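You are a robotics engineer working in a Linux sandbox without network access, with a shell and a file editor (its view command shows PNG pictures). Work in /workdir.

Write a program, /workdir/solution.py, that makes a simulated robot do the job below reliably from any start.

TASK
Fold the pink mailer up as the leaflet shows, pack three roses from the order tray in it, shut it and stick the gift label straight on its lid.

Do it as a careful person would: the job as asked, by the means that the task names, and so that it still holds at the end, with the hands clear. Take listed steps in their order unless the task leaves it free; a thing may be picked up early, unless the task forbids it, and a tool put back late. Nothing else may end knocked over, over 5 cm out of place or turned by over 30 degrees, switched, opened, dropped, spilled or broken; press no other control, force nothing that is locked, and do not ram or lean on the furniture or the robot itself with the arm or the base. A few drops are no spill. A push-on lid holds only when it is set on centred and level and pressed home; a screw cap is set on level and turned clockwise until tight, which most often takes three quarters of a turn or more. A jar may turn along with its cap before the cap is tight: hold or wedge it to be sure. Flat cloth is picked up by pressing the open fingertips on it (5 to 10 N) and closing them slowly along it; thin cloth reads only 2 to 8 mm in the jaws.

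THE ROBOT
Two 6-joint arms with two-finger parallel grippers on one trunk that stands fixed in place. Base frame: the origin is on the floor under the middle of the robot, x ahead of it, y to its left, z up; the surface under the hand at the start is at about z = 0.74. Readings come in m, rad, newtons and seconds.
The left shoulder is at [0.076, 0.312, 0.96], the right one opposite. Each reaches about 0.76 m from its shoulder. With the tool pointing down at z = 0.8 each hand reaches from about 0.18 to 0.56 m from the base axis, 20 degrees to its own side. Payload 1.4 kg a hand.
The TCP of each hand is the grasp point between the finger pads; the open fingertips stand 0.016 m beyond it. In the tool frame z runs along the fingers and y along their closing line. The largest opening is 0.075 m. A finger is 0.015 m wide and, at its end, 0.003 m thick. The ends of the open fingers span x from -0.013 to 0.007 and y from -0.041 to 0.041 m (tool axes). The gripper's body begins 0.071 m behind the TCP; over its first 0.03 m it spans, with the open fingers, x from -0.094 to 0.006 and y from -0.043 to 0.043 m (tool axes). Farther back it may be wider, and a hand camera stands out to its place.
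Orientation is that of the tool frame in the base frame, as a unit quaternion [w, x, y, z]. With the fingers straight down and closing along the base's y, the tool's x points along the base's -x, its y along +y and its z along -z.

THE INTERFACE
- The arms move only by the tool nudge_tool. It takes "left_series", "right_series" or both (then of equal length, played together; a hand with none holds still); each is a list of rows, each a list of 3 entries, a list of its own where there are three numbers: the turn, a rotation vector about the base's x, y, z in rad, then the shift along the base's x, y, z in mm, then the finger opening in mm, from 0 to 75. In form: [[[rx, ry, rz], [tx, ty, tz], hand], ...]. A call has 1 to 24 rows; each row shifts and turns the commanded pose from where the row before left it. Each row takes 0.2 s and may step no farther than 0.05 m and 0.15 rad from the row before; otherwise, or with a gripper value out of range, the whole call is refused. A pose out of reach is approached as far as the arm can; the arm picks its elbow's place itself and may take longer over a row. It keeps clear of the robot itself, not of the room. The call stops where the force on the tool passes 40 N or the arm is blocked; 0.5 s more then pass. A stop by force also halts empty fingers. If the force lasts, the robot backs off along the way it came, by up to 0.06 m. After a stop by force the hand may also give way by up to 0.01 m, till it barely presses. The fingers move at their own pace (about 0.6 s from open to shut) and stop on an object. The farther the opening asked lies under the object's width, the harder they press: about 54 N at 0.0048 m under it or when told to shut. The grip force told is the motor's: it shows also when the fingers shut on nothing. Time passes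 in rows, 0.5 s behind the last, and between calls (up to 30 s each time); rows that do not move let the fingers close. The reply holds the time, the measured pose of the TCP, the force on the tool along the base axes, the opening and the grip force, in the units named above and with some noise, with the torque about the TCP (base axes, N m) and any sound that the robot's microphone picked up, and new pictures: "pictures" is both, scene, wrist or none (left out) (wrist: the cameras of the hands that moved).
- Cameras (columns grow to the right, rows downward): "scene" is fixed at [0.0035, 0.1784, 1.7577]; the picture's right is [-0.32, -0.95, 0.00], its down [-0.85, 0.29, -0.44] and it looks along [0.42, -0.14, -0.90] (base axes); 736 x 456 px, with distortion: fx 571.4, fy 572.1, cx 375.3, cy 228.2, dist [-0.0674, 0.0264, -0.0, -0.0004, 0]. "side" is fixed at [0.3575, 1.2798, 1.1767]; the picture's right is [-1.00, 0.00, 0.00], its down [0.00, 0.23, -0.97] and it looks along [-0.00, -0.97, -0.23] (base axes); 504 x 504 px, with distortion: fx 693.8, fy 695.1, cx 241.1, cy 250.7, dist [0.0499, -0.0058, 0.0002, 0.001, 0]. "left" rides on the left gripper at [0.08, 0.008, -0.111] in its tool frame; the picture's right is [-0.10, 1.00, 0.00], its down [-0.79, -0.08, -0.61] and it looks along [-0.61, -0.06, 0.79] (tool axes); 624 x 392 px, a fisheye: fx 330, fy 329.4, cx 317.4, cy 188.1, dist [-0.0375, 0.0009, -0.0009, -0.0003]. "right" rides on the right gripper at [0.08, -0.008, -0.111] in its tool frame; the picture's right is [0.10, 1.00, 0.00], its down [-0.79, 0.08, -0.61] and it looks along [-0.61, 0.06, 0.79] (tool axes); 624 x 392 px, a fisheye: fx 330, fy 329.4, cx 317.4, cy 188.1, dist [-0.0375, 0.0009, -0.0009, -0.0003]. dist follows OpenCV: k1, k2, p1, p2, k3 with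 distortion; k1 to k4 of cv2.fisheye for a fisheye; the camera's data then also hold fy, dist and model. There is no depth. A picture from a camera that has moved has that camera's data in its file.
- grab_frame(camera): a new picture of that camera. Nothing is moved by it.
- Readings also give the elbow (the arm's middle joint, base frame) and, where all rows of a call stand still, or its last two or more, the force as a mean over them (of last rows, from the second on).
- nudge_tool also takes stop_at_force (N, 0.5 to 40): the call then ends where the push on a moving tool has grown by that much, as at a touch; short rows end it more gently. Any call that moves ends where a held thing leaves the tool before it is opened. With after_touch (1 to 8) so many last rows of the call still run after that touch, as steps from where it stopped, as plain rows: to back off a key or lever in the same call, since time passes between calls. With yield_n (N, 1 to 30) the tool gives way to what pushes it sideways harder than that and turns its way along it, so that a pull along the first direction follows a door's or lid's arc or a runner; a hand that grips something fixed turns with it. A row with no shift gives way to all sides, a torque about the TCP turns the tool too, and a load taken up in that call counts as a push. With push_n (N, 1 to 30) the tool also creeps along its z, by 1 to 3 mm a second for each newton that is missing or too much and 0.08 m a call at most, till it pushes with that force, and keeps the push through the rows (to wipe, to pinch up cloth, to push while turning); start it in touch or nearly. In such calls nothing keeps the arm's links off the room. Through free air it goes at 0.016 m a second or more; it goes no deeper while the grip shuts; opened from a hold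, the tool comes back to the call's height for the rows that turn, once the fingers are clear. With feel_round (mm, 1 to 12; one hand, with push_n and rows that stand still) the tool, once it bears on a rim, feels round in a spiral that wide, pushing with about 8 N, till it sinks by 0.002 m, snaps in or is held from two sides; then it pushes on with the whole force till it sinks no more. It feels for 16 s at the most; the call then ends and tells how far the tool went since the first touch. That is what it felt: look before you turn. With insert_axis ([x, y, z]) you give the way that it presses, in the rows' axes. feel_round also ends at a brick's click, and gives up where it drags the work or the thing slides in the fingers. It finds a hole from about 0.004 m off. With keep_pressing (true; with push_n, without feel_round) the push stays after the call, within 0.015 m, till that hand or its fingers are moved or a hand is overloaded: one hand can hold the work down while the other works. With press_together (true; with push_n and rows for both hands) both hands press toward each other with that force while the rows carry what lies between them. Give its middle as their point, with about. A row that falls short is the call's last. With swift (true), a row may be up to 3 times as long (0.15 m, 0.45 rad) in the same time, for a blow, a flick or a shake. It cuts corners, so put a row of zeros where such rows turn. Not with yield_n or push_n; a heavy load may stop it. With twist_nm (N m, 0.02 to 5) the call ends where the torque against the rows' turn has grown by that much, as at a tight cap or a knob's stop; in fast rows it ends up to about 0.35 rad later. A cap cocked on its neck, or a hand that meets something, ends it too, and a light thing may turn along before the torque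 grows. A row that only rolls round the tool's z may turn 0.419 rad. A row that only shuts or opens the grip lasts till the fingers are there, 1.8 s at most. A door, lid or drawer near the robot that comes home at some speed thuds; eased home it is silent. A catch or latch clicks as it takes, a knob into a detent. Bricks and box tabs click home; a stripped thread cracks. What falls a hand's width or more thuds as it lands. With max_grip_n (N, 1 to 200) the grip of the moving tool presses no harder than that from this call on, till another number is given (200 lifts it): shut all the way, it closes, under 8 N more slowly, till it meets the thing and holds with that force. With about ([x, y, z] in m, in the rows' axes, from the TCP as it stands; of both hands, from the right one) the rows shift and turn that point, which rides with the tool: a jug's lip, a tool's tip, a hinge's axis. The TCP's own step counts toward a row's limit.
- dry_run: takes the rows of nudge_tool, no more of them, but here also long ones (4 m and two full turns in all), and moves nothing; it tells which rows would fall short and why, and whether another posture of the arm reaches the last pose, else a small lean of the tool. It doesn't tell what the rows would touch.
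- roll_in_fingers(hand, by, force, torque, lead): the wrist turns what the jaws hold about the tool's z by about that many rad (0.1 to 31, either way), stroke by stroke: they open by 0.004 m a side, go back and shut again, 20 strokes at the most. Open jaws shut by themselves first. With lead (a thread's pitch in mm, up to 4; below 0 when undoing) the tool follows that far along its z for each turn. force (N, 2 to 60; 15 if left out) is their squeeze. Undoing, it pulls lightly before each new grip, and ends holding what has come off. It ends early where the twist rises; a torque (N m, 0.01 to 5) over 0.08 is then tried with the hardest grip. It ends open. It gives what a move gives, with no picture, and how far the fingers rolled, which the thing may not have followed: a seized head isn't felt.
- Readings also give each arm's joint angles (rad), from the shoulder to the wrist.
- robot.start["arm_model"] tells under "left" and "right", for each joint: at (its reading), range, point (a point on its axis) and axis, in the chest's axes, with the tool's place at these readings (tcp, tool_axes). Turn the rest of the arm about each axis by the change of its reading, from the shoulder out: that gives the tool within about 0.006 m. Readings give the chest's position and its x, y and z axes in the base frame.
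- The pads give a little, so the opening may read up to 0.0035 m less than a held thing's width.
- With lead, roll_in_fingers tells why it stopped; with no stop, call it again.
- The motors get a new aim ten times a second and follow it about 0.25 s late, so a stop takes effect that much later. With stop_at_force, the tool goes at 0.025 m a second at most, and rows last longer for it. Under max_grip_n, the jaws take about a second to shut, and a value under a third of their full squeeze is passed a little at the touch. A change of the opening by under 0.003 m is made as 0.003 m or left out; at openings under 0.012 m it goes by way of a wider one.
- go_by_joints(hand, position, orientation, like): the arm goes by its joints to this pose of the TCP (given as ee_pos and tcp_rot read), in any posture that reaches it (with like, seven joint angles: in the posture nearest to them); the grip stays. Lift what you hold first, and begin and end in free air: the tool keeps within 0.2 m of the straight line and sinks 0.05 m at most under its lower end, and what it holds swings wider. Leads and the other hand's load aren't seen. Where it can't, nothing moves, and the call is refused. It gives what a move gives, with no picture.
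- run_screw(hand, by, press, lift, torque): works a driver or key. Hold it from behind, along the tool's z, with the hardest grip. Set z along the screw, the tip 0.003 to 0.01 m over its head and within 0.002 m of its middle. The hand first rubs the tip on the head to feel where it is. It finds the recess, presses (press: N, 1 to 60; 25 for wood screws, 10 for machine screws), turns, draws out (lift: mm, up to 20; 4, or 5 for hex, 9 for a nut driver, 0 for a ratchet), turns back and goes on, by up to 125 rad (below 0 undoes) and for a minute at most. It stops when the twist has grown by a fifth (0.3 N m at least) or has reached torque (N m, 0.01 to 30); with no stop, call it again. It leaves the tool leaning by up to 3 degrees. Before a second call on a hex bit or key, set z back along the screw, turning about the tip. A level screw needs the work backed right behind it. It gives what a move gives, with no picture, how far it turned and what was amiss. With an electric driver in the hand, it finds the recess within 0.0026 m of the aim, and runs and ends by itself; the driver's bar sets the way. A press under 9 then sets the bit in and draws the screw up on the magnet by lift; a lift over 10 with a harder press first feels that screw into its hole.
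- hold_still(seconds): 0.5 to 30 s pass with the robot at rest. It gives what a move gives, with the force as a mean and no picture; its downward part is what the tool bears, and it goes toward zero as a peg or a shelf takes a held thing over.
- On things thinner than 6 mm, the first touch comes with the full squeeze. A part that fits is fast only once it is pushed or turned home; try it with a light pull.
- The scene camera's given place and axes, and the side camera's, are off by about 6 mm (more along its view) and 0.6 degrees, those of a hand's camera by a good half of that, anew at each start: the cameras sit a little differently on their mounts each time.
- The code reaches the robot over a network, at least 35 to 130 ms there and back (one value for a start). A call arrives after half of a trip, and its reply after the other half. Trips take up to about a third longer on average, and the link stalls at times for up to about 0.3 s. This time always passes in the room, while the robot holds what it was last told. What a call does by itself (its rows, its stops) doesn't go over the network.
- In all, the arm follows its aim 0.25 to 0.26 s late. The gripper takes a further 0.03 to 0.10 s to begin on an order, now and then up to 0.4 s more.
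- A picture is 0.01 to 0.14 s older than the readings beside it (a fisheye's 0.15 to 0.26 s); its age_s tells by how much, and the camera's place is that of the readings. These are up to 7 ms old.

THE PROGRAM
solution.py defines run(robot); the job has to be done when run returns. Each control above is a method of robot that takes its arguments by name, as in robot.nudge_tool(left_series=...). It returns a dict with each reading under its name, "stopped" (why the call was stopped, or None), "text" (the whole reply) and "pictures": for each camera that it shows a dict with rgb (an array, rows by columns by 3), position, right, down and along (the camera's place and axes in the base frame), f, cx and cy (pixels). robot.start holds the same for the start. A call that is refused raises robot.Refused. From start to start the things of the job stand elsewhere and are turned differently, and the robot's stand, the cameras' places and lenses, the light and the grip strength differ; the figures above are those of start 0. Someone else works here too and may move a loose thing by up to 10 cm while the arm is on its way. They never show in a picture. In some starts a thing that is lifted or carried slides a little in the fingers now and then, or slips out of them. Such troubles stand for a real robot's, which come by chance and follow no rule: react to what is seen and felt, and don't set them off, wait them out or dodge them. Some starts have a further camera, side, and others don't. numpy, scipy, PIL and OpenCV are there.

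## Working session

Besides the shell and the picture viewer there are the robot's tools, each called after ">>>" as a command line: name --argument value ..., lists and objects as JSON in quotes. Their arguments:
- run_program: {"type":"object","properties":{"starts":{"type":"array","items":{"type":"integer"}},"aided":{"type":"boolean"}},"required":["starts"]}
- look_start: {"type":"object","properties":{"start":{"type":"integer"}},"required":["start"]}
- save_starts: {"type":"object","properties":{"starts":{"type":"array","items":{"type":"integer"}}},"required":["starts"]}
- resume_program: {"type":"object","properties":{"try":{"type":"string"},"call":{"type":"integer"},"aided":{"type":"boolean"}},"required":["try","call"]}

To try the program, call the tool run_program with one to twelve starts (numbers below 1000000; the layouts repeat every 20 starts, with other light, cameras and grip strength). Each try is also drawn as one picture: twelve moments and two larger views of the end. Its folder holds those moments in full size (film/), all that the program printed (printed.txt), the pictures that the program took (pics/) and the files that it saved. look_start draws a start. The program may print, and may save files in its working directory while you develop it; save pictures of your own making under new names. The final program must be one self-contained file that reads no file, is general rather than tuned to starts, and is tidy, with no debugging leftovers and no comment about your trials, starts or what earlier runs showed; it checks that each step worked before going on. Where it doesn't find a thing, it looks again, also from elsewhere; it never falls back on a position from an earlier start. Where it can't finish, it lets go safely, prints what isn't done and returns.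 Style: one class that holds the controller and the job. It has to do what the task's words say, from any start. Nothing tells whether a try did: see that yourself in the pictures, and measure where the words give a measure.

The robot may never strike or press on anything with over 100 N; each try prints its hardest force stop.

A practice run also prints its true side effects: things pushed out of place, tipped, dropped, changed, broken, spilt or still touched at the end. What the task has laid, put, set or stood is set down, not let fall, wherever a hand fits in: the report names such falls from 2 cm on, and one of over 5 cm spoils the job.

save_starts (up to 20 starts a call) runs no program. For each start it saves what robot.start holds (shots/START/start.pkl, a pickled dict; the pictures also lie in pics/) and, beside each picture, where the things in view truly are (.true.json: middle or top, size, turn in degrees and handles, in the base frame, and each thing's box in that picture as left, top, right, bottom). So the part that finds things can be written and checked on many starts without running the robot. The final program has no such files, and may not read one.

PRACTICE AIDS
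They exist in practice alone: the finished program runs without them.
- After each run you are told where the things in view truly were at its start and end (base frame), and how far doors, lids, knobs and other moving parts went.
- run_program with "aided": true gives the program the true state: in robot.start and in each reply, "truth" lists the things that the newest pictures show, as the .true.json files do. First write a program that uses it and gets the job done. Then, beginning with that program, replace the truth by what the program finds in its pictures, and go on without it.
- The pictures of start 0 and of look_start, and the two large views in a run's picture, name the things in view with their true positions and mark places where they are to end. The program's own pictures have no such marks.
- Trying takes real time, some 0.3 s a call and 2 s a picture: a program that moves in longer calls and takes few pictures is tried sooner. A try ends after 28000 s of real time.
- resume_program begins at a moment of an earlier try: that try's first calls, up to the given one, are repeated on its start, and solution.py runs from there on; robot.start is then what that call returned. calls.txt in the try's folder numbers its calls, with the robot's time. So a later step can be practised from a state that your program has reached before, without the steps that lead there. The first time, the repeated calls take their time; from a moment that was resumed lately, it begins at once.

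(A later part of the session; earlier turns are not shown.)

```bash
cd /workdir && cat src/a_head.py src/b_room.py
```

```text
"""Folds the pink mailer, packs three roses in it, shuts it and sticks the gift label on its lid.

Poses of the robot are in metres in the base frame. Places on the mailer are in millimetres in its own frame:
u toward the lid, v to the left, z up from the table. Angles of creases and of the hands are in degrees.
A hand's side is +1 (left) or -1 (right); its moves are written for the left hand and mirrored for the right.
"""
import re
from collections import namedtuple
from itertools import islice, product

import cv2
import numpy as np
from scipy.optimize import least_squares
from scipy.spatial.distance import cdist
from scipy.spatial.transform import Rotation

LEFT, RIGHT = 1, -1
FRONT, BACK = -1, 1
NAME = {LEFT: 'left', RIGHT: 'right'}
TABLE = 0.74

# The arm: joint ranges, motor stiffness, give behind the encoders, and the tool and camera on the wrist.
DOWN = np.diag([-1., 1., -1.])
TOOL, CAMERA, SIGHT = np.array([[0.044, 0., 0.1663], [0.08, 0.008, -0.1107], [-0.3, 0., 0.95]])
JOINT_LOW = np.array([-2.5, -1.535, 0.45, -1.535, -1.535, -2.059])
JOINT_HIGH = np.array([2.5, 2.059, 3.054, 1.535, 1.535, 2.059])
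STIFFNESS = np.array([80., 80., 80., 10., 10., 10.])
GIVE = np.array([.0005, .0006, .0006, .004, .005, .004])
USUAL_JOINTS, USUAL_LOAD = np.array([0, .7, 1.3, 1.1, 0, 0]), np.array([0, 8, 4.7, .4, 0, 0])
# How far each joint trails its command (usual value, spread): always, by friction, both with the load, by posture.
LAG = np.c_[np.zeros(6), [.006, .02, .015, .013, .01, .01], np.zeros(6), .09 / STIFFNESS, np.zeros(6)]
LAG_SPREAD = np.c_[[.008] * 6, [.005] * 6, .15 / STIFFNESS, .05 / STIFFNESS, [.004, .01, .01, .02, .01, .004]]
# Errors of the readings (usual value, spread): joint offsets, camera mount, sag, backlash, gains, stand.
ERROR = np.r_[np.zeros(18), -3.8e-3, -1.8e-3, -.7e-3, -1.2e-3, -1e-3, -1.4e-3, np.zeros(5), -.005, np.zeros(5)]
ERROR_SPREAD = np.r_[.01, .02, .02, .04, .025, .025, [.003] * 3, [.005] * 3, 1e-5, .002, .002, .01, .02, 1e-5,
                     [.001] * 6, [.004] * 6, [.007] * 3, .02, .02]
# The hand as balls (x, y, height over the fingertips, radius; mm): one finger, with its pad at y = 0, and the rest.
FINGER = np.vstack([np.linspace((3, 1.5, 2, 2), (-7, 13, 66, 13), 8), np.linspace((-3, 1.5, 2, 2), (-38, 8, 42, 8), 7),
                    [(-55, 10, 55, 10), (-76, 13, 70, 13)]])
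HAND = np.array([*product((-81, -56, -32, -7), (-30, 0, 30), (88,), (13,)), *product((-44,), (0,), (125, 155, 190), (32,)),
                 (81, 0, 134, 22), (50, 0, 135, 12), (20, 0, 135, 12)])
# Room that a thing takes up: its middle, its axes and its half sizes.
Block = namedtuple('Block', 'middle axes half')
TRUNK = Block(np.array([-0.1, 0., 0.4]), np.eye(3), np.array([0.265, 0.45, 0.455]))

# The mailer's panels: the panel it hangs on, the way it points when flat, and its crease's distance that way.
CREASES = {('wall', FRONT): ('base', (-1, 0), 54.), ('wall', BACK): ('base', (1, 0), 54.),
           'lid': (('wall', BACK), (1, 0), 111.3), 'tuck': ('lid', (1, 0), 215.5)}
for _side in (LEFT, RIGHT):
    CREASES.update({('ear', FRONT, _side): (('wall', FRONT), (0, _side), 85.),
                    ('ear', BACK, _side): (('wall', BACK), (0, _side), 85.),
                    ('outer', _side): ('base', (0, _side), 88.3),
                    ('top', _side): (('outer', _side), (0, _side), 145.3),
                    ('inner', _side): (('top', _side), (0, _side), 152.1),
                    ('wing', _side): ('lid', (0, _side), 76.4)})
# Their outlines on the flat blank: the left halves of the middle panels, and the panels on the left.
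HALVES = {'base': [(-54, 88.3), (54, 88.3)], ('wall', BACK): [(54, 85), (111.3, 85)],
          ('wall', FRONT): [(-101, 4), (-110.7, 11), (-110.7, 85), (-54, 85)], 'lid': [(111.3, 76.4), (215.5, 76.4)],
          'tuck': [(215.5, 73), (247, 72), (256, 69), (263, 62), (266.5, 52)]}
OUTLINE = {panel: np.array(half + [(u, -v) for u, v in half[::-1]]) for panel, half in HALVES.items()}
for _side in (LEFT, RIGHT):
    _ear = [(56.5, 85), (60, 134.5), (92, 134.5), (107, 110), (109, 85)]
    for _panel, _corners in {('ear', BACK): _ear, ('ear', FRONT): [(-u, v) for u, v in _ear[::-1]],
                             ('outer',): [(-55, 88.3), (-55, 145.3), (55, 145.3), (55, 88.3)],
                             ('top',): [(-51, 145.3), (-51, 152.1), (51, 152.1), (51, 145.3)],
                             ('inner',): [(-51, 152.1), (-48.5, 207), (48.5, 207), (51, 152.1)],
                             ('wing',): [(113, 76.4), (121, 96), (136, 111), (158, 125), (192, 125), (207, 76.4)]}.items():
        OUTLINE[(*_panel, _side)] = np.array(_corners[::_side]) * [1., _side]
# Points round every panel, each with one just within it and one just ahead; their panels; whether the card is cut there.
_points, PANEL_MAP = [], np.full((600, 600), 255, np.uint8)
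for _number, _corners in enumerate(OUTLINE.values()):
    cv2.fillPoly(PANEL_MAP, [np.int32(_corners + 300)], _number)
    for _ends in np.stack([_corners, np.roll(_corners, -1, 0)], 1):
        _length = np.linalg.norm(_ends[1] - _ends[0])
        _u, _v = (_ends[1] - _ends[0]) / _length
        _cut = not any(np.allclose(_ends @ way, distance) for _, way, distance in CREASES.values())
        for _point in np.linspace(*_ends, 2 * round(_length / 5) + 1)[1::2] + (0 if _cut else (-_v, _u)):
            _points.append((np.r_[_point, 0] + [(0, 0, 0), (2 * _v, -2 * _u, 0), (_u, _v, 0)], _number, _cut))
EDGE, EDGE_PANEL, EDGE_CUT = (np.stack(column, np.ndim(column[0]) // 2) for column in zip(*_points))
# How far (mm, degrees) the mailer may have changed unasked between two looks, and a camera (m, rad) may be off.
DRIFT, CAMERA_PLAY = {'u': 10, 'v': 10, 'turn': 5, 'tilt': 0.01, 'lift': 0.01}, np.repeat([0.001, 0.004], 3)

# The left half of the flat blank's rim, and the sides of the slots in it, each with the card on its right.
RIM = [[(-110.7, 11), (-110.7, 85), (-109, 85), (-107, 110), (-92, 134.5), (-60, 134.5), (-55, 134.5), (-55, 145.3),
        (-51, 145.3), (-51, 152), (-48.5, 207), (48.5, 207), (51, 152), (51, 145.3), (55, 145.3), (55, 134.5),
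        (60, 134.5), (92, 134.5), (107, 110), (109, 85), (114, 82), (121, 96), (136, 111), (158, 125), (192, 125),
        (207, 78), (215.5, 77.5), (215.5, 73), (247, 72), (256, 69), (263, 62), (266.5, 52), (266.5, 0)],
       [(17, 79.2), (39, 79.2)], [(39, 83.8), (17, 83.8)], [(-39, 79.2), (-17, 79.2)], [(-17, 83.8), (-39, 83.8)]]
LABEL_HEIGHT, LABEL_PLACE = 0.075, (2, -18, 58)
# Where a hand holds the blank down: the point, the hand's turn and the force.
ON_BASE, ON_FLAP = ((25, 15, 3), (0, -20, 30), 20), ((-20, 132, 3), (0, 0, 35), 25)
ON_RIDGE, ON_LEAF = ((0, 85.5, 61), (75, -15, 30), 12), ((0, 80, 61), (75, -15, 30), 20)
SHUT = {'lid': 90, 'tuck': 89}
# Where the roses are to stand (u, v), with the spin and the lean of the hand that sets them there.
SLOTS = [(27, 0, 0, 45), (-6, -33, -115, 25), (-6, 38, -65, 25)]
# The stages (u, z) in which the label's near end is peeled off the feeder, laid on the lid, and left there.
PEEL = [(-24, 9), (-22, 17), (-18, 28), (-13, 45), (-13, 80)]
LAY = [(-20, 62), (-19, 42), (-19, 35), (-23, 22), (-26, 11)]
LEAVE = [*[(-26, 13)] * 4, (-38, 16), (-70, 18)]

# A picture with its camera's data, where that camera is, the pixels that the robot hides, and how unsure that place is.
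View = namedtuple('View', 'picture position axes hidden play', defaults=[None, 1])
# Points on the panels' edges in a picture, the way out of the panel, the length in sight at each; the silhouette.
Edges = namedtuple('Edges', 'pixels outward length shape')
# A point of a hand's path: where the fingertip is, the tool's axes, the opening, the force that it exerts,
# which fingertip is meant (+1 or -1 along the tool's y, 0 for their middle), and the mm per row on the way there.
Way = namedtuple('Way', 'point axes gap force finger speed')


class Packer:
    """The controller and the job."""

    class Failed(Exception):
        """A step could not be done."""

    def __init__(self, robot):
        self.robot = robot
        self.reply = robot.start
        self.error = {side: ERROR.copy() for side in NAME}
        self.random = np.random.default_rng(0)
        self.lag, self.rests = {side: LAG.copy() for side in NAME}, {side: [] for side in NAME}
        self.command, self.aim, self.heading, self.way, self.opening = {}, {}, {}, {}, {}
        self.offset, self.load = {side: np.zeros(3) for side in NAME}, dict.fromkeys(NAME, 0)
        for side in NAME:
            self.opening[side] = self.gap(side)
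            self.resync(side)
        self.origin, self.yaw = np.array([0., 0., TABLE]), 0.
        self.fold, self.drift = dict.fromkeys([*CREASES, 'tilt', 'lift'], 0.), dict(DRIFT)
        self.things = {'trunk': TRUNK}
        self.scene_camera = self.label = self.front_limit = None
        self.roses, self.packed, self.taken_from, self.clicks = [], [], {}, 0

    # ------------------------------------------------------------------ kinematics

    @staticmethod
    def rot(axis, angle):
        """Rotations by these angles (rad) about the axis of that index."""
        turn, a, b = np.zeros((*np.shape(angle), 3, 3)), (axis + 1) % 3, (axis + 2) % 3
        turn[..., axis, axis] = 1
        turn[..., a, a] = turn[..., b, b] = np.cos(angle)
        turn[..., a, b], turn[..., b, a] = -np.sin(angle), np.sin(angle)
        return turn

    @staticmethod
    def unit(degrees):
        return np.cos(np.radians(degrees)), np.sin(np.radians(degrees))

    @staticmethod
    def matrix(vector):
        return cv2.Rodrigues(np.array(vector, float))[0]

    @staticmethod
    def vector(matrix):
        return Rotation.from_matrix(matrix).as_rotvec()

    @staticmethod
    def shoulder(side):
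        return np.array([0.06, 0.3 * side, 0.96])

    def chain(self, side, q):
        """The TCP, the tool's axes, and each joint's axis and a point on it, for one or many postures."""
        turn, lift, bend, pitch, yaw, roll = np.moveaxis(q, -1, 0)
        turn = self.rot(2, turn)
        pitch = turn @ self.rot(1, lift + bend + pitch - np.pi)
        upper = self.shoulder(side) + turn @ [0.02, 0, 0]
        elbow = upper + turn @ self.rot(1, lift) @ [0, 0, 0.264]
        fore = elbow + turn @ self.rot(1, lift + bend - np.pi / 2) @ [0.245, 0, 0.06]
        wrist = fore - 0.074 * pitch[..., 2]
        axes = pitch @ self.rot(0, yaw) @ self.rot(2, roll) @ DOWN
        return (wrist + axes @ TOOL, axes, np.stack([turn[..., 2], *[turn[..., 1]] * 3, pitch[..., 0], -axes[..., 2]], -2),
                np.stack([0 * upper + self.shoulder(side), upper, elbow, fore, wrist, wrist], -2))

    def solve(self, side, tcp, axes):
        """Joint angles for poses of the TCP (any leading dimensions); a stretched elbow where out of reach."""
        wrist = tcp - axes @ TOOL - self.shoulder(side)
        turn = np.arctan2(wrist[..., 1], wrist[..., 0])
        c, s = np.cos(turn)[..., None], np.sin(turn)[..., None]
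        m = axes @ DOWN
        ahead, across = c * m[..., 0, :] + s * m[..., 1, :], c * m[..., 1, :] - s * m[..., 0, :]
        pitch = np.arctan2(ahead[..., 2], m[..., 2, 2])
        x = np.hypot(wrist[..., 0], wrist[..., 1]) - 0.02 + 0.074 * np.sin(pitch)
        z = wrist[..., 2] + 0.074 * np.cos(pitch)
        upper, fore = 0.264, np.hypot(0.245, 0.06)
        bend = np.arccos(np.clip((x * x + z * z - upper ** 2 - fore ** 2) / (2 * upper * fore), -1, 0.974))
        lift = np.arctan2(x, z) - np.arctan2(fore * np.sin(bend), upper + fore * np.cos(bend))
        elbow = bend + np.arctan2(0.06, 0.245)
        return np.stack([turn, lift, elbow, pitch + np.pi - lift - elbow, -np.arcsin(np.clip(across[..., 2], -1, 1)),
                         np.arctan2(across[..., 0], across[..., 1])], -1)

    def jacobian(self, side, q):
        tcp, _, axis, point = self.chain(side, q)
        return np.hstack([np.cross(axis, tcp - point), axis]).T

    def weight(self, side, q):
        """Torque of the arm's weight about each joint."""
        _, axes, axis, p = self.chain(side, q)
        middle = np.array([p[0], (p[1] + p[2]) / 2, (p[2] + p[3]) / 2, 0.2 * p[3] + 0.8 * p[4], p[4],
                           p[4] + axes @ [0.01, 0, 0.08]])
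        mass = np.array([0, 1.47, 0.98, 0.47, 0.4, 0.6])[:, None]
        lever = np.cumsum((mass * middle)[::-1], 0)[::-1] - np.cumsum(mass[::-1], 0)[::-1] * p
        return 9.81 * (axis[:, 1] * lever[:, 0] - axis[:, 0] * lever[:, 1])

    def lag_terms(self, side, q, heading):
        load = self.weight(side, q)
        return np.c_[np.ones(6), heading * np.ones(6), load - USUAL_LOAD, heading * (np.abs(load) - USUAL_LOAD),
                     q - USUAL_JOINTS]

    def trail(self, side, q, heading):
        """How far the joints stay behind their commands when they last went this way (+1 or -1)."""
        return (self.lag_terms(side, q, heading) * self.lag[side]).sum(1)

    def learn_lag(self, side):
        """Fits the joints' lag anew to where the arm has lately come to rest in free air."""
        q = self.joints(side)
        self.rests[side].append((self.lag_terms(side, q, self.heading[side]), self.solve(side, *self.command[side]) - q))
        terms, lags = map(np.array, zip(*self.rests[side]))
        trust = 0.98 ** np.arange(len(lags))[::-1, None] * np.abs(terms[..., 1]) / 0.004
        for j in range(6):
            rows = np.vstack([terms[:, j] * trust[:, j, None], np.diag(1 / LAG_SPREAD[j])])
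            self.lag[side][j] = np.linalg.lstsq(rows, np.r_[lags[:, j] * trust[:, j], LAG[j] / LAG_SPREAD[j]], None)[0]

    def true_tool(self, side, q, heading, error):
        """Where the tool truly is at these readings."""
        q = (q + error[:6] + error[12:18] * self.weight(side, q) + error[18:24] * heading
             + error[24:30] * (q - USUAL_JOINTS))
        tcp, axes = self.chain(side, q)[:2]
        tilt = self.rot(0, error[33]) @ self.rot(1, error[34])
        return tilt @ (tcp - self.shoulder(side)) + self.shoulder(side) + error[30:33], tilt @ axes

    def true_camera(self, side, q, heading, error):
        tcp, axes = self.true_tool(side, q, heading, error)
        mount = self.rot(2, np.pi / 2 + 0.0982 * side) @ self.rot(0, -0.6593)
        return tcp + axes @ (error[6:9] + CAMERA * [1, side, 1]), axes @ self.matrix(error[9:12]) @ mount

    def joints_for(self, side, tcp, axes, heading):
        """The readings at which the tool truly has this pose."""
        ask, ask_axes = tcp, axes
        for _ in range(3):
            got, got_axes = self.true_tool(side, self.solve(side, ask, ask_axes), heading, self.error[side])
            ask, ask_axes = ask + tcp - got, axes @ got_axes.T @ ask_axes
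        return self.solve(side, ask, ask_axes)

    # ------------------------------------------------------------------ readings

    def joints(self, side):
        r = self.reply[NAME[side] + '_joint angles']
        return np.array([-side * r[0], r[1], r[3], r[4], side * (r[5] - np.pi / 2), side * r[6]])
< truncated lines 248-342 >
...nd count > 1 and max(way.speed for way in goal.values()) > 8:
                shares = np.r_[shares[:-1], count - 0.45, count - 0.15, count]
            steps += [{side: self.between(last[side], goal[side], share / count) for side in paths}
                      for share in shares]
            last = goal
        return steps

    def bend(self, side, q, way):
        """How far the joints give under the force of this Way."""
        torque = self.jacobian(side, q).T @ np.r_[way.force, np.cross(way.point - self.tcp(way), way.force)]
        return torque * (1 / STIFFNESS + GIVE)

    def within_reach(self, side, way):
        """This Way, with the hand leaned and spun as far as the joints' ranges and the trunk make it necessary."""
        for _ in range(60):
            q = self.joints_for(side, self.tcp(way), way.axes, 0)
            over = q - np.clip(q, JOINT_LOW + 0.03, JOINT_HIGH - 0.03)
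            if over.any():
                lean = -0.02 * np.sign(1 if over[2] < 0 else over[3]) * np.array([-np.sin(q[0]), np.cos(q[0]), 0])
            elif self.off_blocks(self.balls(side, q + self.bend(side, q, way), way.gap), [TRUNK]) < 9:
                lean = (0, 0.02, 0)
            else:
                break
            way = way._replace(axes=self.matrix(lean) @ way.axes @ self.rot(2, 0.02 * np.sign(over[5])))
        return way

    def drive(self, side, way, state, final):
        """The command that puts the soft arm on this Way: led by the joints' friction and by the force asked."""
        aim, heading, _, opening, _ = state
        way = self.within_reach(side, way)
        if abs(way.gap - opening) >= 3 and (way.gap >= 12 or way.gap == 0 or final):
            opening = way.gap
        q = self.joints_for(side, self.tcp(way) + self.offset[side], way.axes, heading)
        new_heading = np.clip(heading + (q - aim) / 0.002, -1, 1)
        q = q - self.error[side][18:24] * (new_heading - heading)
        lead = self.trail(side, q, new_heading) + self.bend(side, q, way)
        command = self.chain(side, np.clip(q + lead, JOINT_LOW + 0.01, JOINT_HIGH - 0.01))[:2]
        return q, new_heading, command, opening, way

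    def rows_for(self, steps):
        """Yields the rows of nudge_tool for these steps, each with the steps done and the hands' state after it."""
        state = {side: (self.aim[side], self.heading[side], self.command[side], self.opening[side], self.way[side])
                 for side in steps[0]}
        for number, step in enumerate(steps):
            new = {side: self.drive(side, way, state[side], way.gap == steps[-1][side].gap)
                   for side, way in step.items()}
            shift = {side: new[side][2][0] - state[side][2][0] for side in step}
            turn = {side: self.vector(new[side][2][1] @ state[side][2][1].T) for side in step}
            parts = int(np.ceil(max(max(np.linalg.norm(shift[side]) / 0.049, np.linalg.norm(turn[side]) / 0.148, 0.1)
                                    for side in step)))
            for share in np.arange(1, parts + 1) / parts:
                row, after = {}, {}
                for side in step:
                    tcp, axes = state[side][2]
                    command = (tcp + shift[side] * share, self.matrix(turn[side] * share) @ axes)
                    row[side] = [(turn[side] / parts).tolist(), (shift[side] * 1000 / parts).tolist(),
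                                 float(np.clip(new[side][3], 0, 75))]
                    after[side] = (*new[side][:2], command, *new[side][3:])
                yield row, number + share, after
            state = new

    def fall_short(self, side, row, distance, angle):
        """Takes back the part of a row that the robot has left undone to keep clear of itself."""
        turn, shift = np.array(row[0]), np.array(row[1]) / 1000
        share = np.hypot(distance, 0.05 * angle) / max(np.linalg.norm([shift, 0.05 * turn]), 1e-4)
        tcp, axes = self.command[side]
        self.command[side] = tcp - share * shift, self.matrix(-share * turn) @ axes

    def move(self, paths, hold=0, **options):
        """Plays the paths ({side: Ways}) together; card that slides out of the fingers, or a jolt, does not end them."""
        steps = self.sample(paths)
        steps, bumps = steps + steps[-1:] * hold, 0
        while steps:
            rows, done, states = zip(*islice(self.rows_for(steps), 24))
            resting = {side: self.way[side] for side in NAME if side not in paths}
            self.reply = self.robot.nudge_tool(
                **{NAME[side] + '_series': [row[side] for row in rows] for side in steps[0]}, **options)
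            text, stop = self.reply['text'], self.reply['stopped']
            self.clicks += text.count('click')
            last = min([len(rows), *map(int, re.findall(r'row (\d+)', text))]) - 1
            for side, state in states[last].items():
                self.aim[side], self.heading[side], self.command[side], self.opening[side], self.way[side] = state
                for miss in re.findall(NAME[side] + r' hand out of reach.*?short by (\S+) m and (\S+) rad', text):
                    self.fall_short(side, rows[last][side], *map(float, miss))
                    done = np.ceil(done)
            if stop:
                for side in NAME:
                    self.resync(side)
                bumps += 'left the tool' not in stop
                if bumps > 2:
                    raise self.Failed('an arm has met something')
                steps, done = [{**resting, **step} for step in steps], np.ceil(done) - 1
            steps = steps[int(done[last]):]

    def go(self, side, *ways, **options):
        self.move({side: list(ways)}, **options)

    def wait(self, seconds):
        self.reply = self.robot.hold_still(seconds=seconds)

    def settle(self, side):
        """Leads the hand by what it has come to rest off its Way, till its next journey."""
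        miss = self.way[side].point - self.to_base(self.tip(side))
        if 0.0035 < np.linalg.norm(miss) < 0.015:
            self.offset[side] = self.offset[side] + 0.6 * miss
            self.go(side, self.way[side], hold=1)

    # ------------------------------------------------------------------ the mailer's shape

    def frame(self, panel, fold):
        """Rotation and shift that take a panel from the flat blank to its place at these crease angles."""
        if panel == 'base':
            turn, pivot = self.rot(1, np.radians(fold['tilt'])), np.array([54, 0, 1.5])
            return turn, pivot - turn @ pivot + [0, 0, fold['lift']]
        parent, (u, v), distance = CREASES[panel]
        turn, pivot = self.rot(abs(u), np.radians(fold[panel]) * (v - u)), np.array([u * distance, v * distance, 1.5])
        outer_turn, outer_shift = self.frame(parent, fold)
        return outer_turn @ turn, outer_turn @ (pivot - turn @ pivot) + outer_shift

    def spot(self, panel, point, changed=None):
        """Where a point of the flat blank is, with some creases at other angles than now."""
        turn, shift = self.frame(panel, {**self.fold, **(changed or {})})
        return np.asarray(point, float) @ turn.T + shift

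    def panel_block(self, panel):
        low, high = np.r_[OUTLINE[panel].min(0), 0], np.r_[OUTLINE[panel].max(0), 3]
        return Block(self.to_base(self.spot(panel, (low + high) / 2)),
                     self.rot(2, self.yaw) @ self.frame(panel, self.fold)[0], (high - low) / 2000)

    # ------------------------------------------------------------------ room to move

    def reach(self, side, tcp, axes):
        """The joint angles for poses of the TCP, and by how many mm (or half degrees) they are within reach."""
        q = self.solve(side, tcp, axes)
        miss = np.linalg.norm(self.chain(side, q)[0] - tcp, axis=-1)
        read = q - self.error[side][:6]
        return q, 115 * np.minimum((read - JOINT_LOW) * [1, 1, 0.45, 1, 1, 1], JOINT_HIGH - read).min(-1) - 1000 * miss

    def balls(self, side, q, gap):
        """Middles and radii of balls that fill the hand, its load and the forearm, for one or many postures."""
        tcp, axes, axis, point = self.chain(side, q)
        finger = FINGER + [0, gap / 2, 0, 0]
        hand = np.vstack([finger, finger * [1, -1, 1, 1], HAND, (0, 0, 14, self.load[side])]) / 1000
        parts = [tcp[..., None, :] + (hand[:, :3] * [1, 1, -1] + [0, 0, 0.016]) @ np.swapaxes(axes, -1, -2),
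                 (point + 0.065 * axis)[..., 4:5, :], np.linspace(point[..., 3, :], point[..., 2, :], 6, axis=-2)]
        return np.concatenate(parts, -2), np.r_[hand[:, 3], [0.038] * 7]

    def balls_at(self, side, way):
        return self.balls(side, self.solve(side, self.tcp(way), way.axes), way.gap)

    @staticmethod
    def off_blocks(balls, blocks):
        """The least distance (mm) of the balls from these Blocks; negative inside."""
        least = np.inf
        for middle, axes, half in blocks:
            x, y, z = np.abs(axes.T @ (balls[0].reshape(-1, 3) - middle).T) - half[:, None]
            outside = np.sqrt(np.maximum(x, 0) ** 2 + np.maximum(y, 0) ** 2 + np.maximum(z, 0) ** 2)
            least = np.minimum(least, outside + np.minimum(np.maximum(np.maximum(x, y), z), 0))
        return 1000 * (least.reshape(balls[0].shape[:-1]) - balls[1]).min(-1)

    @staticmethod
    def apart(balls, others):
        least = (cdist(balls[0].reshape(-1, 3), others[0]) - others[1]).min(1)
        return 1000 * (least.reshape(balls[0].shape[:-1]) - balls[1]).min(-1)

    def clearance(self, side, q, gap):
        """How far (mm) the arm is, in these postures, from the table, the things, the mailer and the other arm."""
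        balls = self.balls(side, q, gap)
        return np.min([self.off_blocks(balls, [*self.things.values(), *map(self.panel_block, OUTLINE)]),
                       1000 * (balls[0][..., 2] - balls[1] - TABLE).min(-1),
                       self.apart(balls, self.balls_at(-side, self.way[-side])) - 10], 0)

    def search(self, cost, guess, spread, rounds=4, count=60):
        """The values near the guess with the least cost, by ever narrower random draws."""
        best = np.array(guess, float)
        for scale in 0.6 ** np.arange(rounds):
            draws = np.vstack([best, best + self.random.normal(size=(count, len(best))) * spread * scale])
            best = draws[np.argmin(cost(draws))]
        return best

    def route(self, side, start, goal, gap):
        """Joint angles at the corners of a path between two postures that keeps well clear of everything."""
        tcp, axes = self.chain(side, np.array([start, goal]))[:2]

        def corners(draws):
            share, shift = np.clip(draws[:, :2, None], 0, 1), draws[:, 2:].reshape(-1, 2, 3)
            place, turn = self.chain(side, start + share * (goal - start))[:2]
            middle = np.clip(self.solve(side, place + shift, turn), JOINT_LOW + 0.1, JOINT_HIGH - 0.1)
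            return np.concatenate([0 * middle[:, :1] + start, middle, 0 * middle[:, :1] + goal], 1)

        def cost(draws):
            q = corners(draws)
            room = self.clearance(side, np.linspace(q[:, :-1], q[:, 1:], 25)[1::2], gap)
            length = np.linalg.norm(np.diff(q, axis=1) * [400, 400, 300, 200, 200, 60], axis=2)
            return (length * (1 + np.exp(np.minimum((24 - room) / 4, 12 - room / 4))).mean(0)).sum(1)
        straight = np.r_[1 / 3, 2 / 3, np.zeros(6)]
        if self.clearance(side, np.linspace(start, goal, 30), gap).min() > 25:
            return corners(straight[None])[0]
        guesses = np.array([straight] + [np.r_[0, 1, ([0, side * out, up] - back * axes[..., 2]).ravel()]
                                         for back, up, out in product((0, .04, .09), (0, .04, .09, .16), (0, .06, .13))])
        best = self.search(cost, guesses[np.argmin(cost(guesses))], np.r_[.2, .2, [.03] * 6], count=30)
        return corners(best[None])[0]

    def travel(self, side, way, hold=2):
        """Takes a hand through free air to this Way."""
        way, self.offset[side] = self.within_reach(side, way), np.zeros(3)
        start, goal = (self.solve(side, self.tcp(end), end.axes) for end in (self.way[side], way))
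        corners, ways = self.route(side, start, goal, max(way.gap, self.way[side].gap)), []
        for a, b in zip(corners, corners[1:]):
            ways += [self.posture(side, q, way.gap) for q in np.linspace(a, b, int(np.abs(b - a).max() / 0.25) + 2)[1:]]
        ways[0] = ways[0]._replace(gap=self.way[side].gap)
        self.go(side, *ways[:-1], way._replace(speed=30), hold=hold)
        if np.abs(goal - start).max() > 0.15:
            self.learn_lag(side)

    def hardship(self, side, tcp, axes, gap=30, ignored=()):
        """How awkward these poses of the TCP are: near the end of the arm's reach, or near to things."""
        q, spare = self.reach(side, tcp, axes)
        room = self.off_blocks(self.balls(side, q, gap), [self.things[name] for name in self.things if name not in ignored])
        return np.maximum(18 - spare, 0) ** 2 + np.maximum(22 - room, 0) ** 2

    def awkward(self, side, ways, *ignored):
        poses = np.array([self.tcp(way) for way in ways]), np.array([way.axes for way in ways])
        return self.hardship(side, *poses, ways[0].gap, ignored).max()

    def best_place(self, paths):
        """The origin and yaw of the mailer at which these paths, as (side, Ways), are easiest; None if it may stay."""
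        rim = np.vstack([self.to_base(self.spot(panel, np.c_[points, np.ones(len(points))])) for panel, outline in OUTLINE.items()
                         for points in (outline, (outline + np.roll(outline, 1, 0)) / 2)]) - self.origin
        things = [block for name, block in self.things.items() if name != 'trunk']

        def cost(draws):
            shift, turn = draws * [1, 1, 0], self.rot(2, draws[:, 2:])
            total = 300 * np.linalg.norm(draws * [1, 1, 0.1], axis=1)
            total += (1000 * np.maximum(self.front_limit - self.origin[0] - shift[:, 0], 0)) ** 2
            for share, wanted in ((0.3, 5), (0.65, 5), (1, 25)):
                points = self.origin + share * shift[:, None] + (self.rot(2, share * draws[:, 2:]) @ rim[..., None])[..., 0]
                total += np.maximum(wanted - self.off_blocks((points, 0), things), 0) ** 2
            for side, path in paths:
                ways = path[::-max(1, len(path) // 7)]
                tcp = np.array([self.tcp(way) + [0, 0, 0.0015 * way.force[2]] for way in ways]) - self.origin
                total += self.hardship(side, self.origin + shift[:, None] + (turn @ tcp[..., None])[..., 0],
                                       turn @ [way.axes for way in ways]).max(1)
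            return total
        best = self.search(cost, np.zeros(3), np.array([0.05, 0.06, 0.25]), rounds=6)
        now, then = cost(np.array([np.zeros(3), best]))
        self.last_score = now, then
        return (self.origin + best * [1, 1, 0], self.yaw + best[2]) if now > 1.2 * then + 40 else None
```

```bash
cd /workdir && sed -n 245,345p src/a_head.py
```

```text
    def joints(self, side):
        r = self.reply[NAME[side] + '_joint angles']
        return np.array([-side * r[0], r[1], r[3], r[4], side * (r[5] - np.pi / 2), side * r[6]])

    def gap(self, side):
        return self.reply[NAME[side] + '_finger_gap'] * 1000

    def reading(self, side):
        """The joints' angles and their commands."""
        return self.joints(side), self.solve(side, *self.command[side])

    def strain(self, side, q, command):
        """The joint angles less what the load bends them by, and where each joint stands in its play."""
        ahead, behind = self.trail(side, q, 1), self.trail(side, q, -1)
        lag, friction = command - q - (ahead + behind) / 2, np.maximum(0.6 * (ahead - behind), 0.003)
        heading = np.clip(lag / friction, -1, 1)
        return q - (lag - heading * friction) * STIFFNESS * GIVE, heading

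    def tool(self, side):
        return self.true_tool(side, *self.strain(side, *self.reading(side)), self.error[side])

    def tip(self, side):
        """Where the working fingertip is, in the mailer's frame."""
        tcp, axes = self.tool(side)
        return self.to_mailer(tcp + axes @ [0, self.way[side].finger * self.gap(side) / 2000, 0.016])

    def to_base(self, point):
        return self.origin + np.asarray(point, float) @ self.rot(2, self.yaw).T / 1000

    def to_mailer(self, point):
        return (point - self.origin) @ self.rot(2, self.yaw) * 1000

    # ------------------------------------------------------------------ motion

    def at(self, side, point, turn=(0, 0, 0), gap=0, force=(0, 0, 0), finger=0, speed=30):
        """A Way in the mailer's frame; turn is the hand's spin and its lean toward +u and toward its own side."""
        frame, mirror = self.rot(2, self.yaw), np.array([1., side, 1.])
        spin, back, out = np.radians(turn)
        axes = frame @ self.matrix([-side * out, back, 0]) @ self.rot(2, side * spin) @ DOWN
        return Way(self.to_base(mirror * point), axes, gap, frame @ (mirror * force), side * finger, speed)

    def posture(self, side, q, gap=0):
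        tcp, axes = self.chain(side, q)[:2]
        return Way(tcp + 0.016 * axes[:, 2], axes, gap, np.zeros(3), 0, 35)

    @staticmethod
    def tcp(way):
        return way.point - way.axes @ [0, way.finger * way.gap / 2000, 0.016]

    def turned(self, way, axis, angle, pivot):
        """This Way, turned about an axis of the mailer's frame through the pivot."""
        frame = self.rot(2, self.yaw)
        turn, pivot = frame @ self.rot(axis, np.radians(angle)) @ frame.T, self.to_base(pivot)
        return way._replace(point=pivot + turn @ (way.point - pivot), axes=turn @ way.axes, force=turn @ way.force)

    @staticmethod
    def eased(way, rise=0., speed=6):
        """This Way without its force, and higher by so many mm."""
        return way._replace(point=way.point + [0, 0, rise / 1000], force=np.zeros(3), speed=speed)

    def shifted(self, way, shift):
        return way._replace(point=way.point + self.to_base(shift) - self.origin)

    @staticmethod
    def drawn(way, distance, speed=20):
        """This Way, drawn back along the fingers."""
        return way._replace(point=way.point - way.axes[:, 2] * distance / 1000, speed=speed)

    def resync(self, side):
        """Takes the measured pose as the commanded one, as the robot does at the start and after a stop."""
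        q = self.joints(side)
        self.command[side] = (np.array(self.reply[NAME[side] + '_ee_pos']), self.chain(side, q)[1])
        self.aim[side], self.heading[side] = q, np.zeros(6)
        self.restart_path(side)

    def restart_path(self, side):
        tcp, axes = self.true_tool(side, self.aim[side], self.heading[side], self.error[side])
        self.way[side] = Way(tcp + 0.016 * axes[:, 2], axes, self.opening[side], np.zeros(3), 0, 30)

    def between(self, a, b, share):
        point, gap, force, finger = (x + (y - x) * share for x, y in
                                     ((a.point, b.point), (a.gap, b.gap), (a.force, b.force), (a.finger, b.finger)))
        return Way(point, self.matrix(self.vector(b.axes @ a.axes.T) * share) @ a.axes, gap, force, finger, b.speed)

    def row_count(self, a, b):
        turn = np.linalg.norm(self.vector(b.axes @ a.axes.T))
        return int(np.ceil(max(np.linalg.norm(b.point - a.point) * 1000 / b.speed, turn / min(0.13, 0.015 * b.speed),
                               np.linalg.norm(b.force - a.force) / 3, 0.1)))

    def sample(self, paths):
        """Cuts the hands' paths into rows that are played together, easing into the last point."""
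        steps, last = [], dict(self.way)
        legs = max(map(len, paths.values()))
        for k in range(legs):
            goal = {side: path[min(k, len(path) - 1)] for side, path in paths.items()}
            count = max(self.row_count(last[side], goal[side]) for side in paths)
            shares = np.arange(1., count + 1)
            if k == legs - 1 and count > 1 and max(way.speed for way in goal.values()) > 8:
                shares = np.r_[shares[:-1], count - 0.45, count - 0.15, count]
            steps += [{side: self.between(last[side], goal[side], share / count) for side in paths}
                      for share in shares]
```

```bash
cd /workdir && cat src/c_see.py
```

```text
    # ------------------------------------------------------------------ pictures

    def scene_view(self):
        picture = self.robot.grab_frame(camera='scene')['pictures']['scene']
        given = picture['position'], np.transpose([picture['right'], picture['down'], picture['along']])
        return self.masked(View(picture, *(self.scene_camera or given)))

    def masked(self, view):
        """The View with the pixels marked that the arms may hide."""
        hidden = np.zeros(view.picture['rgb'].shape[:2], np.uint8)
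        for side in NAME:
            q = self.solve(side, *self.tool(side))
            middles, radii = self.balls(side, q, self.gap(side))
            middles, radii = np.vstack([middles, np.linspace(*self.chain(side, q)[3][1:3], 6)]), np.r_[radii, [0.06] * 6]
            ahead = (middles - view.position) @ view.axes[:, 2] > radii + 0.01
            sizes = view.picture['f'] * (radii / np.linalg.norm(middles - view.position, axis=1) + 0.02)
            for pixel, size in zip(self.project(view, middles)[ahead], sizes[ahead]):
                cv2.circle(hidden, np.int32(np.clip(pixel, -9999, 9999)), int(size), 1, -1)
        return view._replace(hidden=hidden > 0)

    def hand_view(self, side):
        self.wait(0.5)
        camera = self.true_camera(side, *self.strain(side, *self.reading(side)), self.error[side])
        picture = self.robot.grab_frame(camera=NAME[side])['pictures'][NAME[side]]
        return self.masked(View(picture, *camera, play=4 if self.way[side].force.any() else 1))

    def viewpoints(self, side, target, scatter, farthest):
        """Many postures, well clear of everything, from which the hand's camera sees the target."""
        spin, back, out, distance = self.random.uniform([-2.2, -0.6, -0.5, 0.2], [2.2, 0.5, 0.9, farthest], (3000, 4)).T
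        axes = self.rot(0, -side * out) @ self.rot(1, back) @ self.rot(2, spin) @ DOWN
        target = target + self.random.uniform(-scatter, scatter, (3000, 3)) * [1, 1, 0]
        q, spare = self.reach(side, target - axes @ SIGHT * distance[:, None] - axes @ CAMERA, axes)
        middles, radii = self.balls(side, q, 0)
        return q[(spare > 14) & (self.clearance(side, q, 0) > 50) & ((middles[..., 2] - radii).min(1) > TABLE + 0.09)]

    def look_at(self, side, target):
        """A View of the target from close above."""
        q = np.vstack([self.viewpoints(side, target, 0.005, 0.25), self.joints(side)])
        cost = np.linalg.norm(q - q[-1], axis=1) + 8 * (self.chain(side, q)[1] @ SIGHT)[:, 2]
        self.travel(side, self.posture(side, q[np.argmin([*cost[:-1], np.inf])]))
        return self.hand_view(side)

    @staticmethod
    def project(view, points):
        picture, d = view.picture, view.picture['dist']
        x, y, z = np.moveaxis((points - view.position) @ view.axes, -1, 0)
        if picture['model'] == 'fisheye':
            r = np.hypot(x, y) + 1e-12
            angle = np.arctan2(r, z)
            scale = angle * np.polyval([*d[3::-1], 1], np.minimum(angle, 1.5) ** 2) / r
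            x, y = x * scale, y * scale
        else:
            x, y = x / z, y / z
            r2 = x * x + y * y
            scale = np.polyval([d[4], d[1], d[0], 1], r2) + 2 * (d[2] * y + d[3] * x)
            x, y = x * scale + d[3] * r2, y * scale + d[2] * r2
        return np.stack([picture['f'] * x + picture['cx'], picture['fy'] * y + picture['cy']], -1)

    @staticmethod
    def colours(view, pixels):
        """The picture's colours at a grid of pixels; black outside it."""
        return cv2.remap(view.picture['rgb'].astype(np.float32), pixels.astype(np.float32), None, cv2.INTER_LINEAR)

    @staticmethod
    def visible(view, pixels):
        column, row = np.moveaxis(np.int32(np.clip(pixels + 1.5, 0, np.add(view.hidden.shape[::-1], 1))), -1, 0)
        return np.pad(~view.hidden, 1)[row, column]

    @staticmethod
    def tints(rgb):
        """Where colours are those of the card, the roses or the tray, and how cool, bright and pale they are."""
        r, g, b = np.moveaxis(np.log(rgb + np.float32(4)), -1, 0)
        flush = r - g + 0.65 * (b - g)
        return {'flush': flush, 'pink': (flush > 0.19) & (r - g > 0.14) & (r - g < 0.75) & (b - g > -0.08), 'red': flush > 1.17,
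                'teal': (r - g < -0.4) & (g > 3), 'cool': np.minimum(b - r, 0.1), 'bright': b, 'pale': -np.clip(flush, 0.1, 0.4)}

    def from_above(self, views, height, middle=(0.55, 0), half=(0.45, 0.75), step=0.004, slope=np.eye(3)):
        """A grid on a level or sloping plane at this height over the table, and the tints seen there (wood if hidden)."""
        x, y = np.meshgrid(*(np.arange(-h, h, step) for h in half))
        points = np.dstack([x, y, 0 * x]) @ slope.T + [*middle[:2], TABLE + height]
        total, count = np.array([0.8, 0.65, 0.5]), 0.01
        for view in views:
            pixels = self.project(view, points)
            seen = self.visible(view, pixels)[..., None]
            total, count = total + seen * self.colours(view, pixels), count + seen
        return points, self.tints(total / count)

    def match(self, plan, cues, yaws):
        """The score, place and yaw at which a thing fits a view from above best.

        Each cue is a tint, outlines (mm) within which it is strong, and outlines within which it is weak.
        The score is the geometric mean of the cues' contrasts.
        """
        points, tints = plan
        step, best = 1000 * np.linalg.norm(points[0, 1] - points[0, 0]), (-np.inf,)
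        size = int(max(np.linalg.norm(np.vstack(weak), axis=1).max() for _, _, weak in cues) / step) + 2

        def kernel(outlines, yaw):
            mask = np.zeros((2 * size + 1,) * 2, np.uint8)
            for outline in outlines:
                corners = 16 * (outline @ self.rot(2, yaw)[:2, :2].T / step + size)
                cv2.fillPoly(mask, [np.int32(corners)], 255, cv2.LINE_AA, 4)
            return np.float32(mask / mask.sum())
        for yaw in np.radians(yaws):
            contrasts = [cv2.filter2D(np.float32(tints[tint]), -1, kernel(strong, yaw) - kernel(weak, yaw),
                                      borderType=cv2.BORDER_REPLICATE) for tint, strong, weak in cues]
            score = np.prod(np.maximum(contrasts, 0), 0) ** (1 / len(cues))
            if score.max() > best[0]:
                best = score.max(), points.reshape(-1, 3)[score.argmax()], yaw
        return best

    @staticmethod
    def oblong(front, back, half_width, middle=0):
        return np.array([(front, -half_width), (back, -half_width), (back, half_width), (front, half_width)]) + [0, middle]

    # ------------------------------------------------------------------ finding things

    def find_blank(self, views):
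        """Finds the flat blank by its shape."""
        card = list(OUTLINE.values())
        cues = [('pink', card, [(outline - [50, 0]) * 1.22 + [50, 0] for outline in card])]
        score, place, yaw = self.match(self.from_above(views, 0), cues, range(-180, 180, 3))
        return (place, yaw) if score > 0.15 else None

    def find_leaflet(self, views):
        """Finds the leaflet's foot; all that is behind its leaning face counts as taken."""
        cues = [('bright', [self.oblong(0, 20, 50, v)], [self.oblong(-20, 0, 50, v)]) for v in (-160, 160)]
        cues += [('cool', [self.oblong(0, 25, 208)], [self.oblong(-20, 0, 208), *(self.oblong(-20, 10, 25, v) for v in (245, -245))])]
        score, place, yaw = self.match(self.from_above(views, 0, self.origin[:2] + [0.35, 0], (0.2, 0.5)), cues, range(-30, 31))
        if score > 0.3:
            axes = self.rot(2, yaw) @ self.rot(1, 0.35)
            self.things['leaflet'] = Block(place + axes @ [0.1, 0, 0.3], axes, np.array([0.1, 0.215, 0.3]))
        self.last_score = score
        return score > 0.3

    def find_tray(self, views):
        cues = [('teal', [self.oblong(-80, 80, 110)], [self.oblong(-100, 100, 130)])]
        score, place, yaw = self.match(self.from_above(views, 0.01, (0.45, 0), (0.35, 0.7)), cues, range(0, 180, 3))
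        if score > 0.09:
            self.things['tray'] = Block(place - [0, 0, 0.01], self.rot(2, yaw), np.array([0.08, 0.11, 0.014]))
        self.last_score = score
        return score > 0.09

    def label_cues(self, tint):
        """The cues of the label's two sides, its far end and its near end."""
        return [*((tint, [self.oblong(-37, 37, 4, 21 * side)], [self.oblong(-37, 37, 4, 29 * side)]) for side in NAME),
                *((tint, [self.oblong(29.5 * end, 37.5 * end, 25)], [self.oblong(37.5 * end, 45.5 * end, 25)])
                  for end in (BACK, FRONT))]

    def find_roses(self, views, middle, half):
        """The places on the table of all that looks like a rose within a square."""
        points, tints = self.from_above(views, 0.035, middle, (half, half), 0.0015)
        red = cv2.morphologyEx(np.uint8(tints['red']), cv2.MORPH_CLOSE, np.ones((5, 5), np.uint8))
        depth = cv2.GaussianBlur(1.5 * cv2.distanceTransform(red, cv2.DIST_L2, 5), (0, 0), 3)
        places = []
        while depth.max() > 9:
            places.append(points.reshape(-1, 3)[depth.argmax()] - [0, 0, 0.035])
            depth[np.linalg.norm((points - places[-1])[..., :2], axis=2) < 0.034] = 0
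        return places

    def find_label(self, views, middle=(0.52, -0.35), half=(0.3, 0.35), step=0.003, yaws=range(-80, 81, 4)):
        """Finds the bright label that stands out over the edge of the dark feeder."""
        top, round_it = self.oblong(42, 100, 55), self.oblong(-80, 150, 120)
        cues = [*self.label_cues('bright'), ('bright', [self.oblong(-37, 37, 25)], [top]), ('cool', [top], [round_it])]
        score, place, yaw = self.match(self.from_above(views, LABEL_HEIGHT, middle, half, step), cues, yaws)
        if score > 0.33:
            self.label, axes = (place, yaw), self.rot(2, yaw)
            self.things['feeder'] = Block(place + axes @ [0.045, 0, -LABEL_HEIGHT], axes, np.array([0.06, 0.06, 0.076]))
            self.things['label'] = Block(place, axes, np.array([0.038, 0.025, 0.004]))
        self.last_score = score
        return score > 0.33

    def label_miss(self, view, rise=0, droop=0):
        """The label's shift (mm) and turn (degrees) from its place on the lid, or from hanging over that; None if unseen."""
        middle, slope = self.to_base(np.add(LABEL_PLACE, (0, 0, rise))), self.rot(2, self.yaw) @ self.rot(1, np.radians(droop))
        plan = self.from_above([view], middle[2] - TABLE, middle, (0.075, 0.075), 0.001, slope)
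        score, place, turn = self.match(plan, self.label_cues('pale')[:3], np.arange(-35, 35, 0.5))
        self.last_score = score
        return (self.to_mailer(place) - self.to_mailer(middle), np.degrees(turn)) if score > 0.08 else None

    def survey(self, views):
        """Notes where the things round the mailer stand, from the first View that shows each; tells if all are seen."""
        found = [any(find([view]) for view in views) for find in (self.find_leaflet, self.find_label, self.find_tray)]
        if found[2]:
            self.note_roses(self.find_roses(views[:1], self.things['tray'].middle, 0.14))
        return all(found)

    def note_roses(self, places):
        self.roses = places
        self.things = {name: block for name, block in self.things.items() if not name.startswith('rose')}
        for number, place in enumerate(places):
            self.things[f'rose {number}'] = Block(place, np.eye(3), np.array([0.022, 0.022, 0.056]))

    # ------------------------------------------------------------------ calibration on the flat blank

    def rim_points(self):
        """Points along the flat blank's rim, and the way that it runs there with the card on its right."""
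        points, ways = [], []
        for line in RIM:
            for a, b in np.stack([line[:-1], line[1:]], 1):
                length = np.linalg.norm(b - a)
                for share in np.linspace(3, length - 3, int(length / 4) * (length > 7)) / length:
                    points += [(*(a + share * (b - a)) * [1, side], 2.5) for side in NAME]
                    ways += [(*(b - a) / length * [side, 1], 0) for side in NAME]
        return self.to_base(points), ways @ self.rot(2, self.yaw).T

    def find_rim(self, view, pixels, outward, reach):
        """Where pink turns to wood on lines across the rim, and whether it does."""
        along = np.arange(-reach - 3, reach + 3.01, 0.5)
        rgb = self.colours(view, pixels[:, None] + outward[:, None] * along[:, None])
        flush, light = rgb @ [1, -2, 1], rgb.sum(-1) + 20
        drop = sum(flush[:, k:k - 12] - flush[:, k + 4:k - 8] for k in (3, 4, 5)) / 3
        inside = flush[:, :-12] / light[:, :-12]
        score = drop / light[:, :-12] * ((inside > 0.08) & (inside < 0.35) & (light[:, 12:] > 0.33 * light[:, :-12]))
        at = np.clip(np.argmax(score * (1 - 0.3 * np.abs(along[6:-6]) / reach), 1), 1, score.shape[1] - 2)
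        each = np.arange(len(pixels))
        before, peak, after = drop[each, at - 1], drop[each, at], drop[each, at + 1]
        offset = along[at + 6] + 0.5 * np.clip(0.5 * (before - after) / np.minimum(before - 2 * peak + after, -1e-6), -1, 1)
        found = pixels + outward * offset[:, None]
        return found, (score[each, at] > 0.035) & self.visible(view, found)

    def place_camera(self, view, reaches, spread=(1, 1)):
        """The View with its camera put where the blank's rim fits the picture, or None."""
        points, ways = self.rim_points()
        change = np.zeros(6)

        def moved(change):
            return View(view.picture, view.position + change[:3], self.matrix(change[3:]) @ view.axes, view.hidden)

        def misses(change):
            pixels = np.sum((self.project(moved(change), points[seen]) - found[seen]) * outward[seen], 1)
            return np.r_[pixels, change / np.repeat(spread, 3)]
        for reach in reaches:
            pixels = self.project(moved(change), points)
            outward = (self.project(moved(change), points + 1e-4 * ways) - pixels)[:, ::-1] * [1, -1]
            outward /= np.linalg.norm(outward, axis=1)[:, None]
            found, seen = self.find_rim(view, pixels, outward, reach)
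            fit = least_squares(misses, change, loss='cauchy', f_scale=reach / 5, x_scale=[1, 1, 1, 4, 4, 4])
            change = fit.x
        return moved(change) if seen.sum() > 100 and np.median(np.abs(fit.fun)) < 0.5 else None

    def sighting_ways(self, side, count=16):
        """Poses, as unlike as can be, from which the hand's camera sees the blank; in the order of a short tour."""
        q = self.viewpoints(side, self.origin + [0.02, 0, 0], 0.045, 0.36)
        gaps = cdist(*[q * [2, 1.5, 1, 1, 1, 0.7]] * 2)
        chosen = [0]
        while len(chosen) < count:
            chosen.append(gaps[chosen].min(0).argmax())
        return [self.posture(side, q[k]) for k in sorted(chosen, key=lambda k: q[k, 5])]

    def placed(self, sight):
        side, joints, view = sight
        return View(view.picture, *self.true_camera(side, *joints, self.error[side]), view.hidden)

    def fit_errors(self, sights):
        """Fits both arms' errors and the blank's place to the pictures; tells whether they agree."""
        spread = np.r_[ERROR_SPREAD, ERROR_SPREAD, 0.015, 0.015, 0.03]
        for reaches in ((50, 40, 30, 20, 12, 6, 3, 3), (20, 12, 6, 3, 3)):
            placed = []
            for sight in sights:
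                view = self.place_camera(self.placed(sight), reaches)
                if view:
                    placed.append((*sight[:2], view))

            def unpack(values):
                *errors, shift, yaw = np.split(values * spread, [len(ERROR), -3, -1])
                return dict(zip(NAME, ERROR + errors)), np.r_[shift, 0], yaw[0]

            def misses(values):
                errors, shift, yaw = unpack(values)
                turn, each = self.rot(2, yaw), []
                for side, joints, view in placed:
                    position, axes = self.true_camera(side, *joints, errors[side])
                    ahead = self.origin + shift + turn @ (view.position + 0.2 * view.axes[:, 2] - self.origin)
                    twist = axes @ (turn @ view.axes).T
                    each.append(np.r_[(position + 0.2 * axes[:, 2] - ahead) / 0.0004, twist[[2, 0, 1], [1, 2, 0]] / 0.00175])
                return np.r_[np.ravel(each), values]
            fit = least_squares(misses, np.zeros(len(spread)), max_nfev=4)
            fit = least_squares(misses, fit.x, loss='cauchy', f_scale=3, ftol=1e-3)
            self.error, shift, yaw = unpack(fit.x)
            self.origin, self.yaw = self.origin + shift, self.yaw + yaw
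        good = np.abs(fit.fun[:6 * len(placed)]).reshape(-1, 6).max(1) < 5
        self.last_score = (len(placed), good.sum(), np.std(fit.fun[:6 * len(placed)].reshape(-1, 6)[good]))
        return all(sum(ok for ok, each in zip(good, placed) if each[0] == side) >= 10 for side in NAME)

    def park(self, side):
        """Takes a hand up and out to its side, where it hides nothing from the scene camera."""
        self.travel(side, Way(np.array([0.25, 0.48 * side, TABLE + 0.22]), DOWN, 0, np.zeros(3), 0, 30))

    def overview(self):
        for side in NAME:
            self.park(side)
        return [self.scene_view()]

    def tour(self, side):
        """Yields a hand's Views of the flat blank, each with its joints' readings."""
        self.park(-side)
        for way in self.sighting_ways(side):
            self.travel(side, way)
            view = self.hand_view(side)
            yield side, self.strain(side, *self.reading(side)), view

    def calibrate(self, _):
        """Finds everything, and learns from the flat blank, if it stays put, where the hands and cameras truly are."""
        self.error = {side: ERROR.copy() for side in NAME}
        views = self.overview()
        first = self.find_blank(views)
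        blank = first or self.find_blank([self.look_at(side, np.array([0.38, 0.1 * side, TABLE + 0.12])) for side in NAME])
        if not blank:
            return
        self.origin, self.yaw = blank
        self.survey(views)
        sights, views = [*self.tour(LEFT), *self.tour(RIGHT)], self.overview()
        last = self.find_blank(views)
        if first and last and np.linalg.norm(first[0] - last[0]) > 0.007 or not self.fit_errors(sights):
            return
        for side in NAME:
            self.restart_path(side)
        scene = self.place_camera(views[0], (12, 8, 5, 3, 2, 2), (0.008, 0.012)) or views[0]
        if self.survey([scene, *map(self.placed, sights)]):
            self.scene_camera, self.front_limit = scene[1:3], self.rim_points()[0][:, 0].min() + 0.055
```

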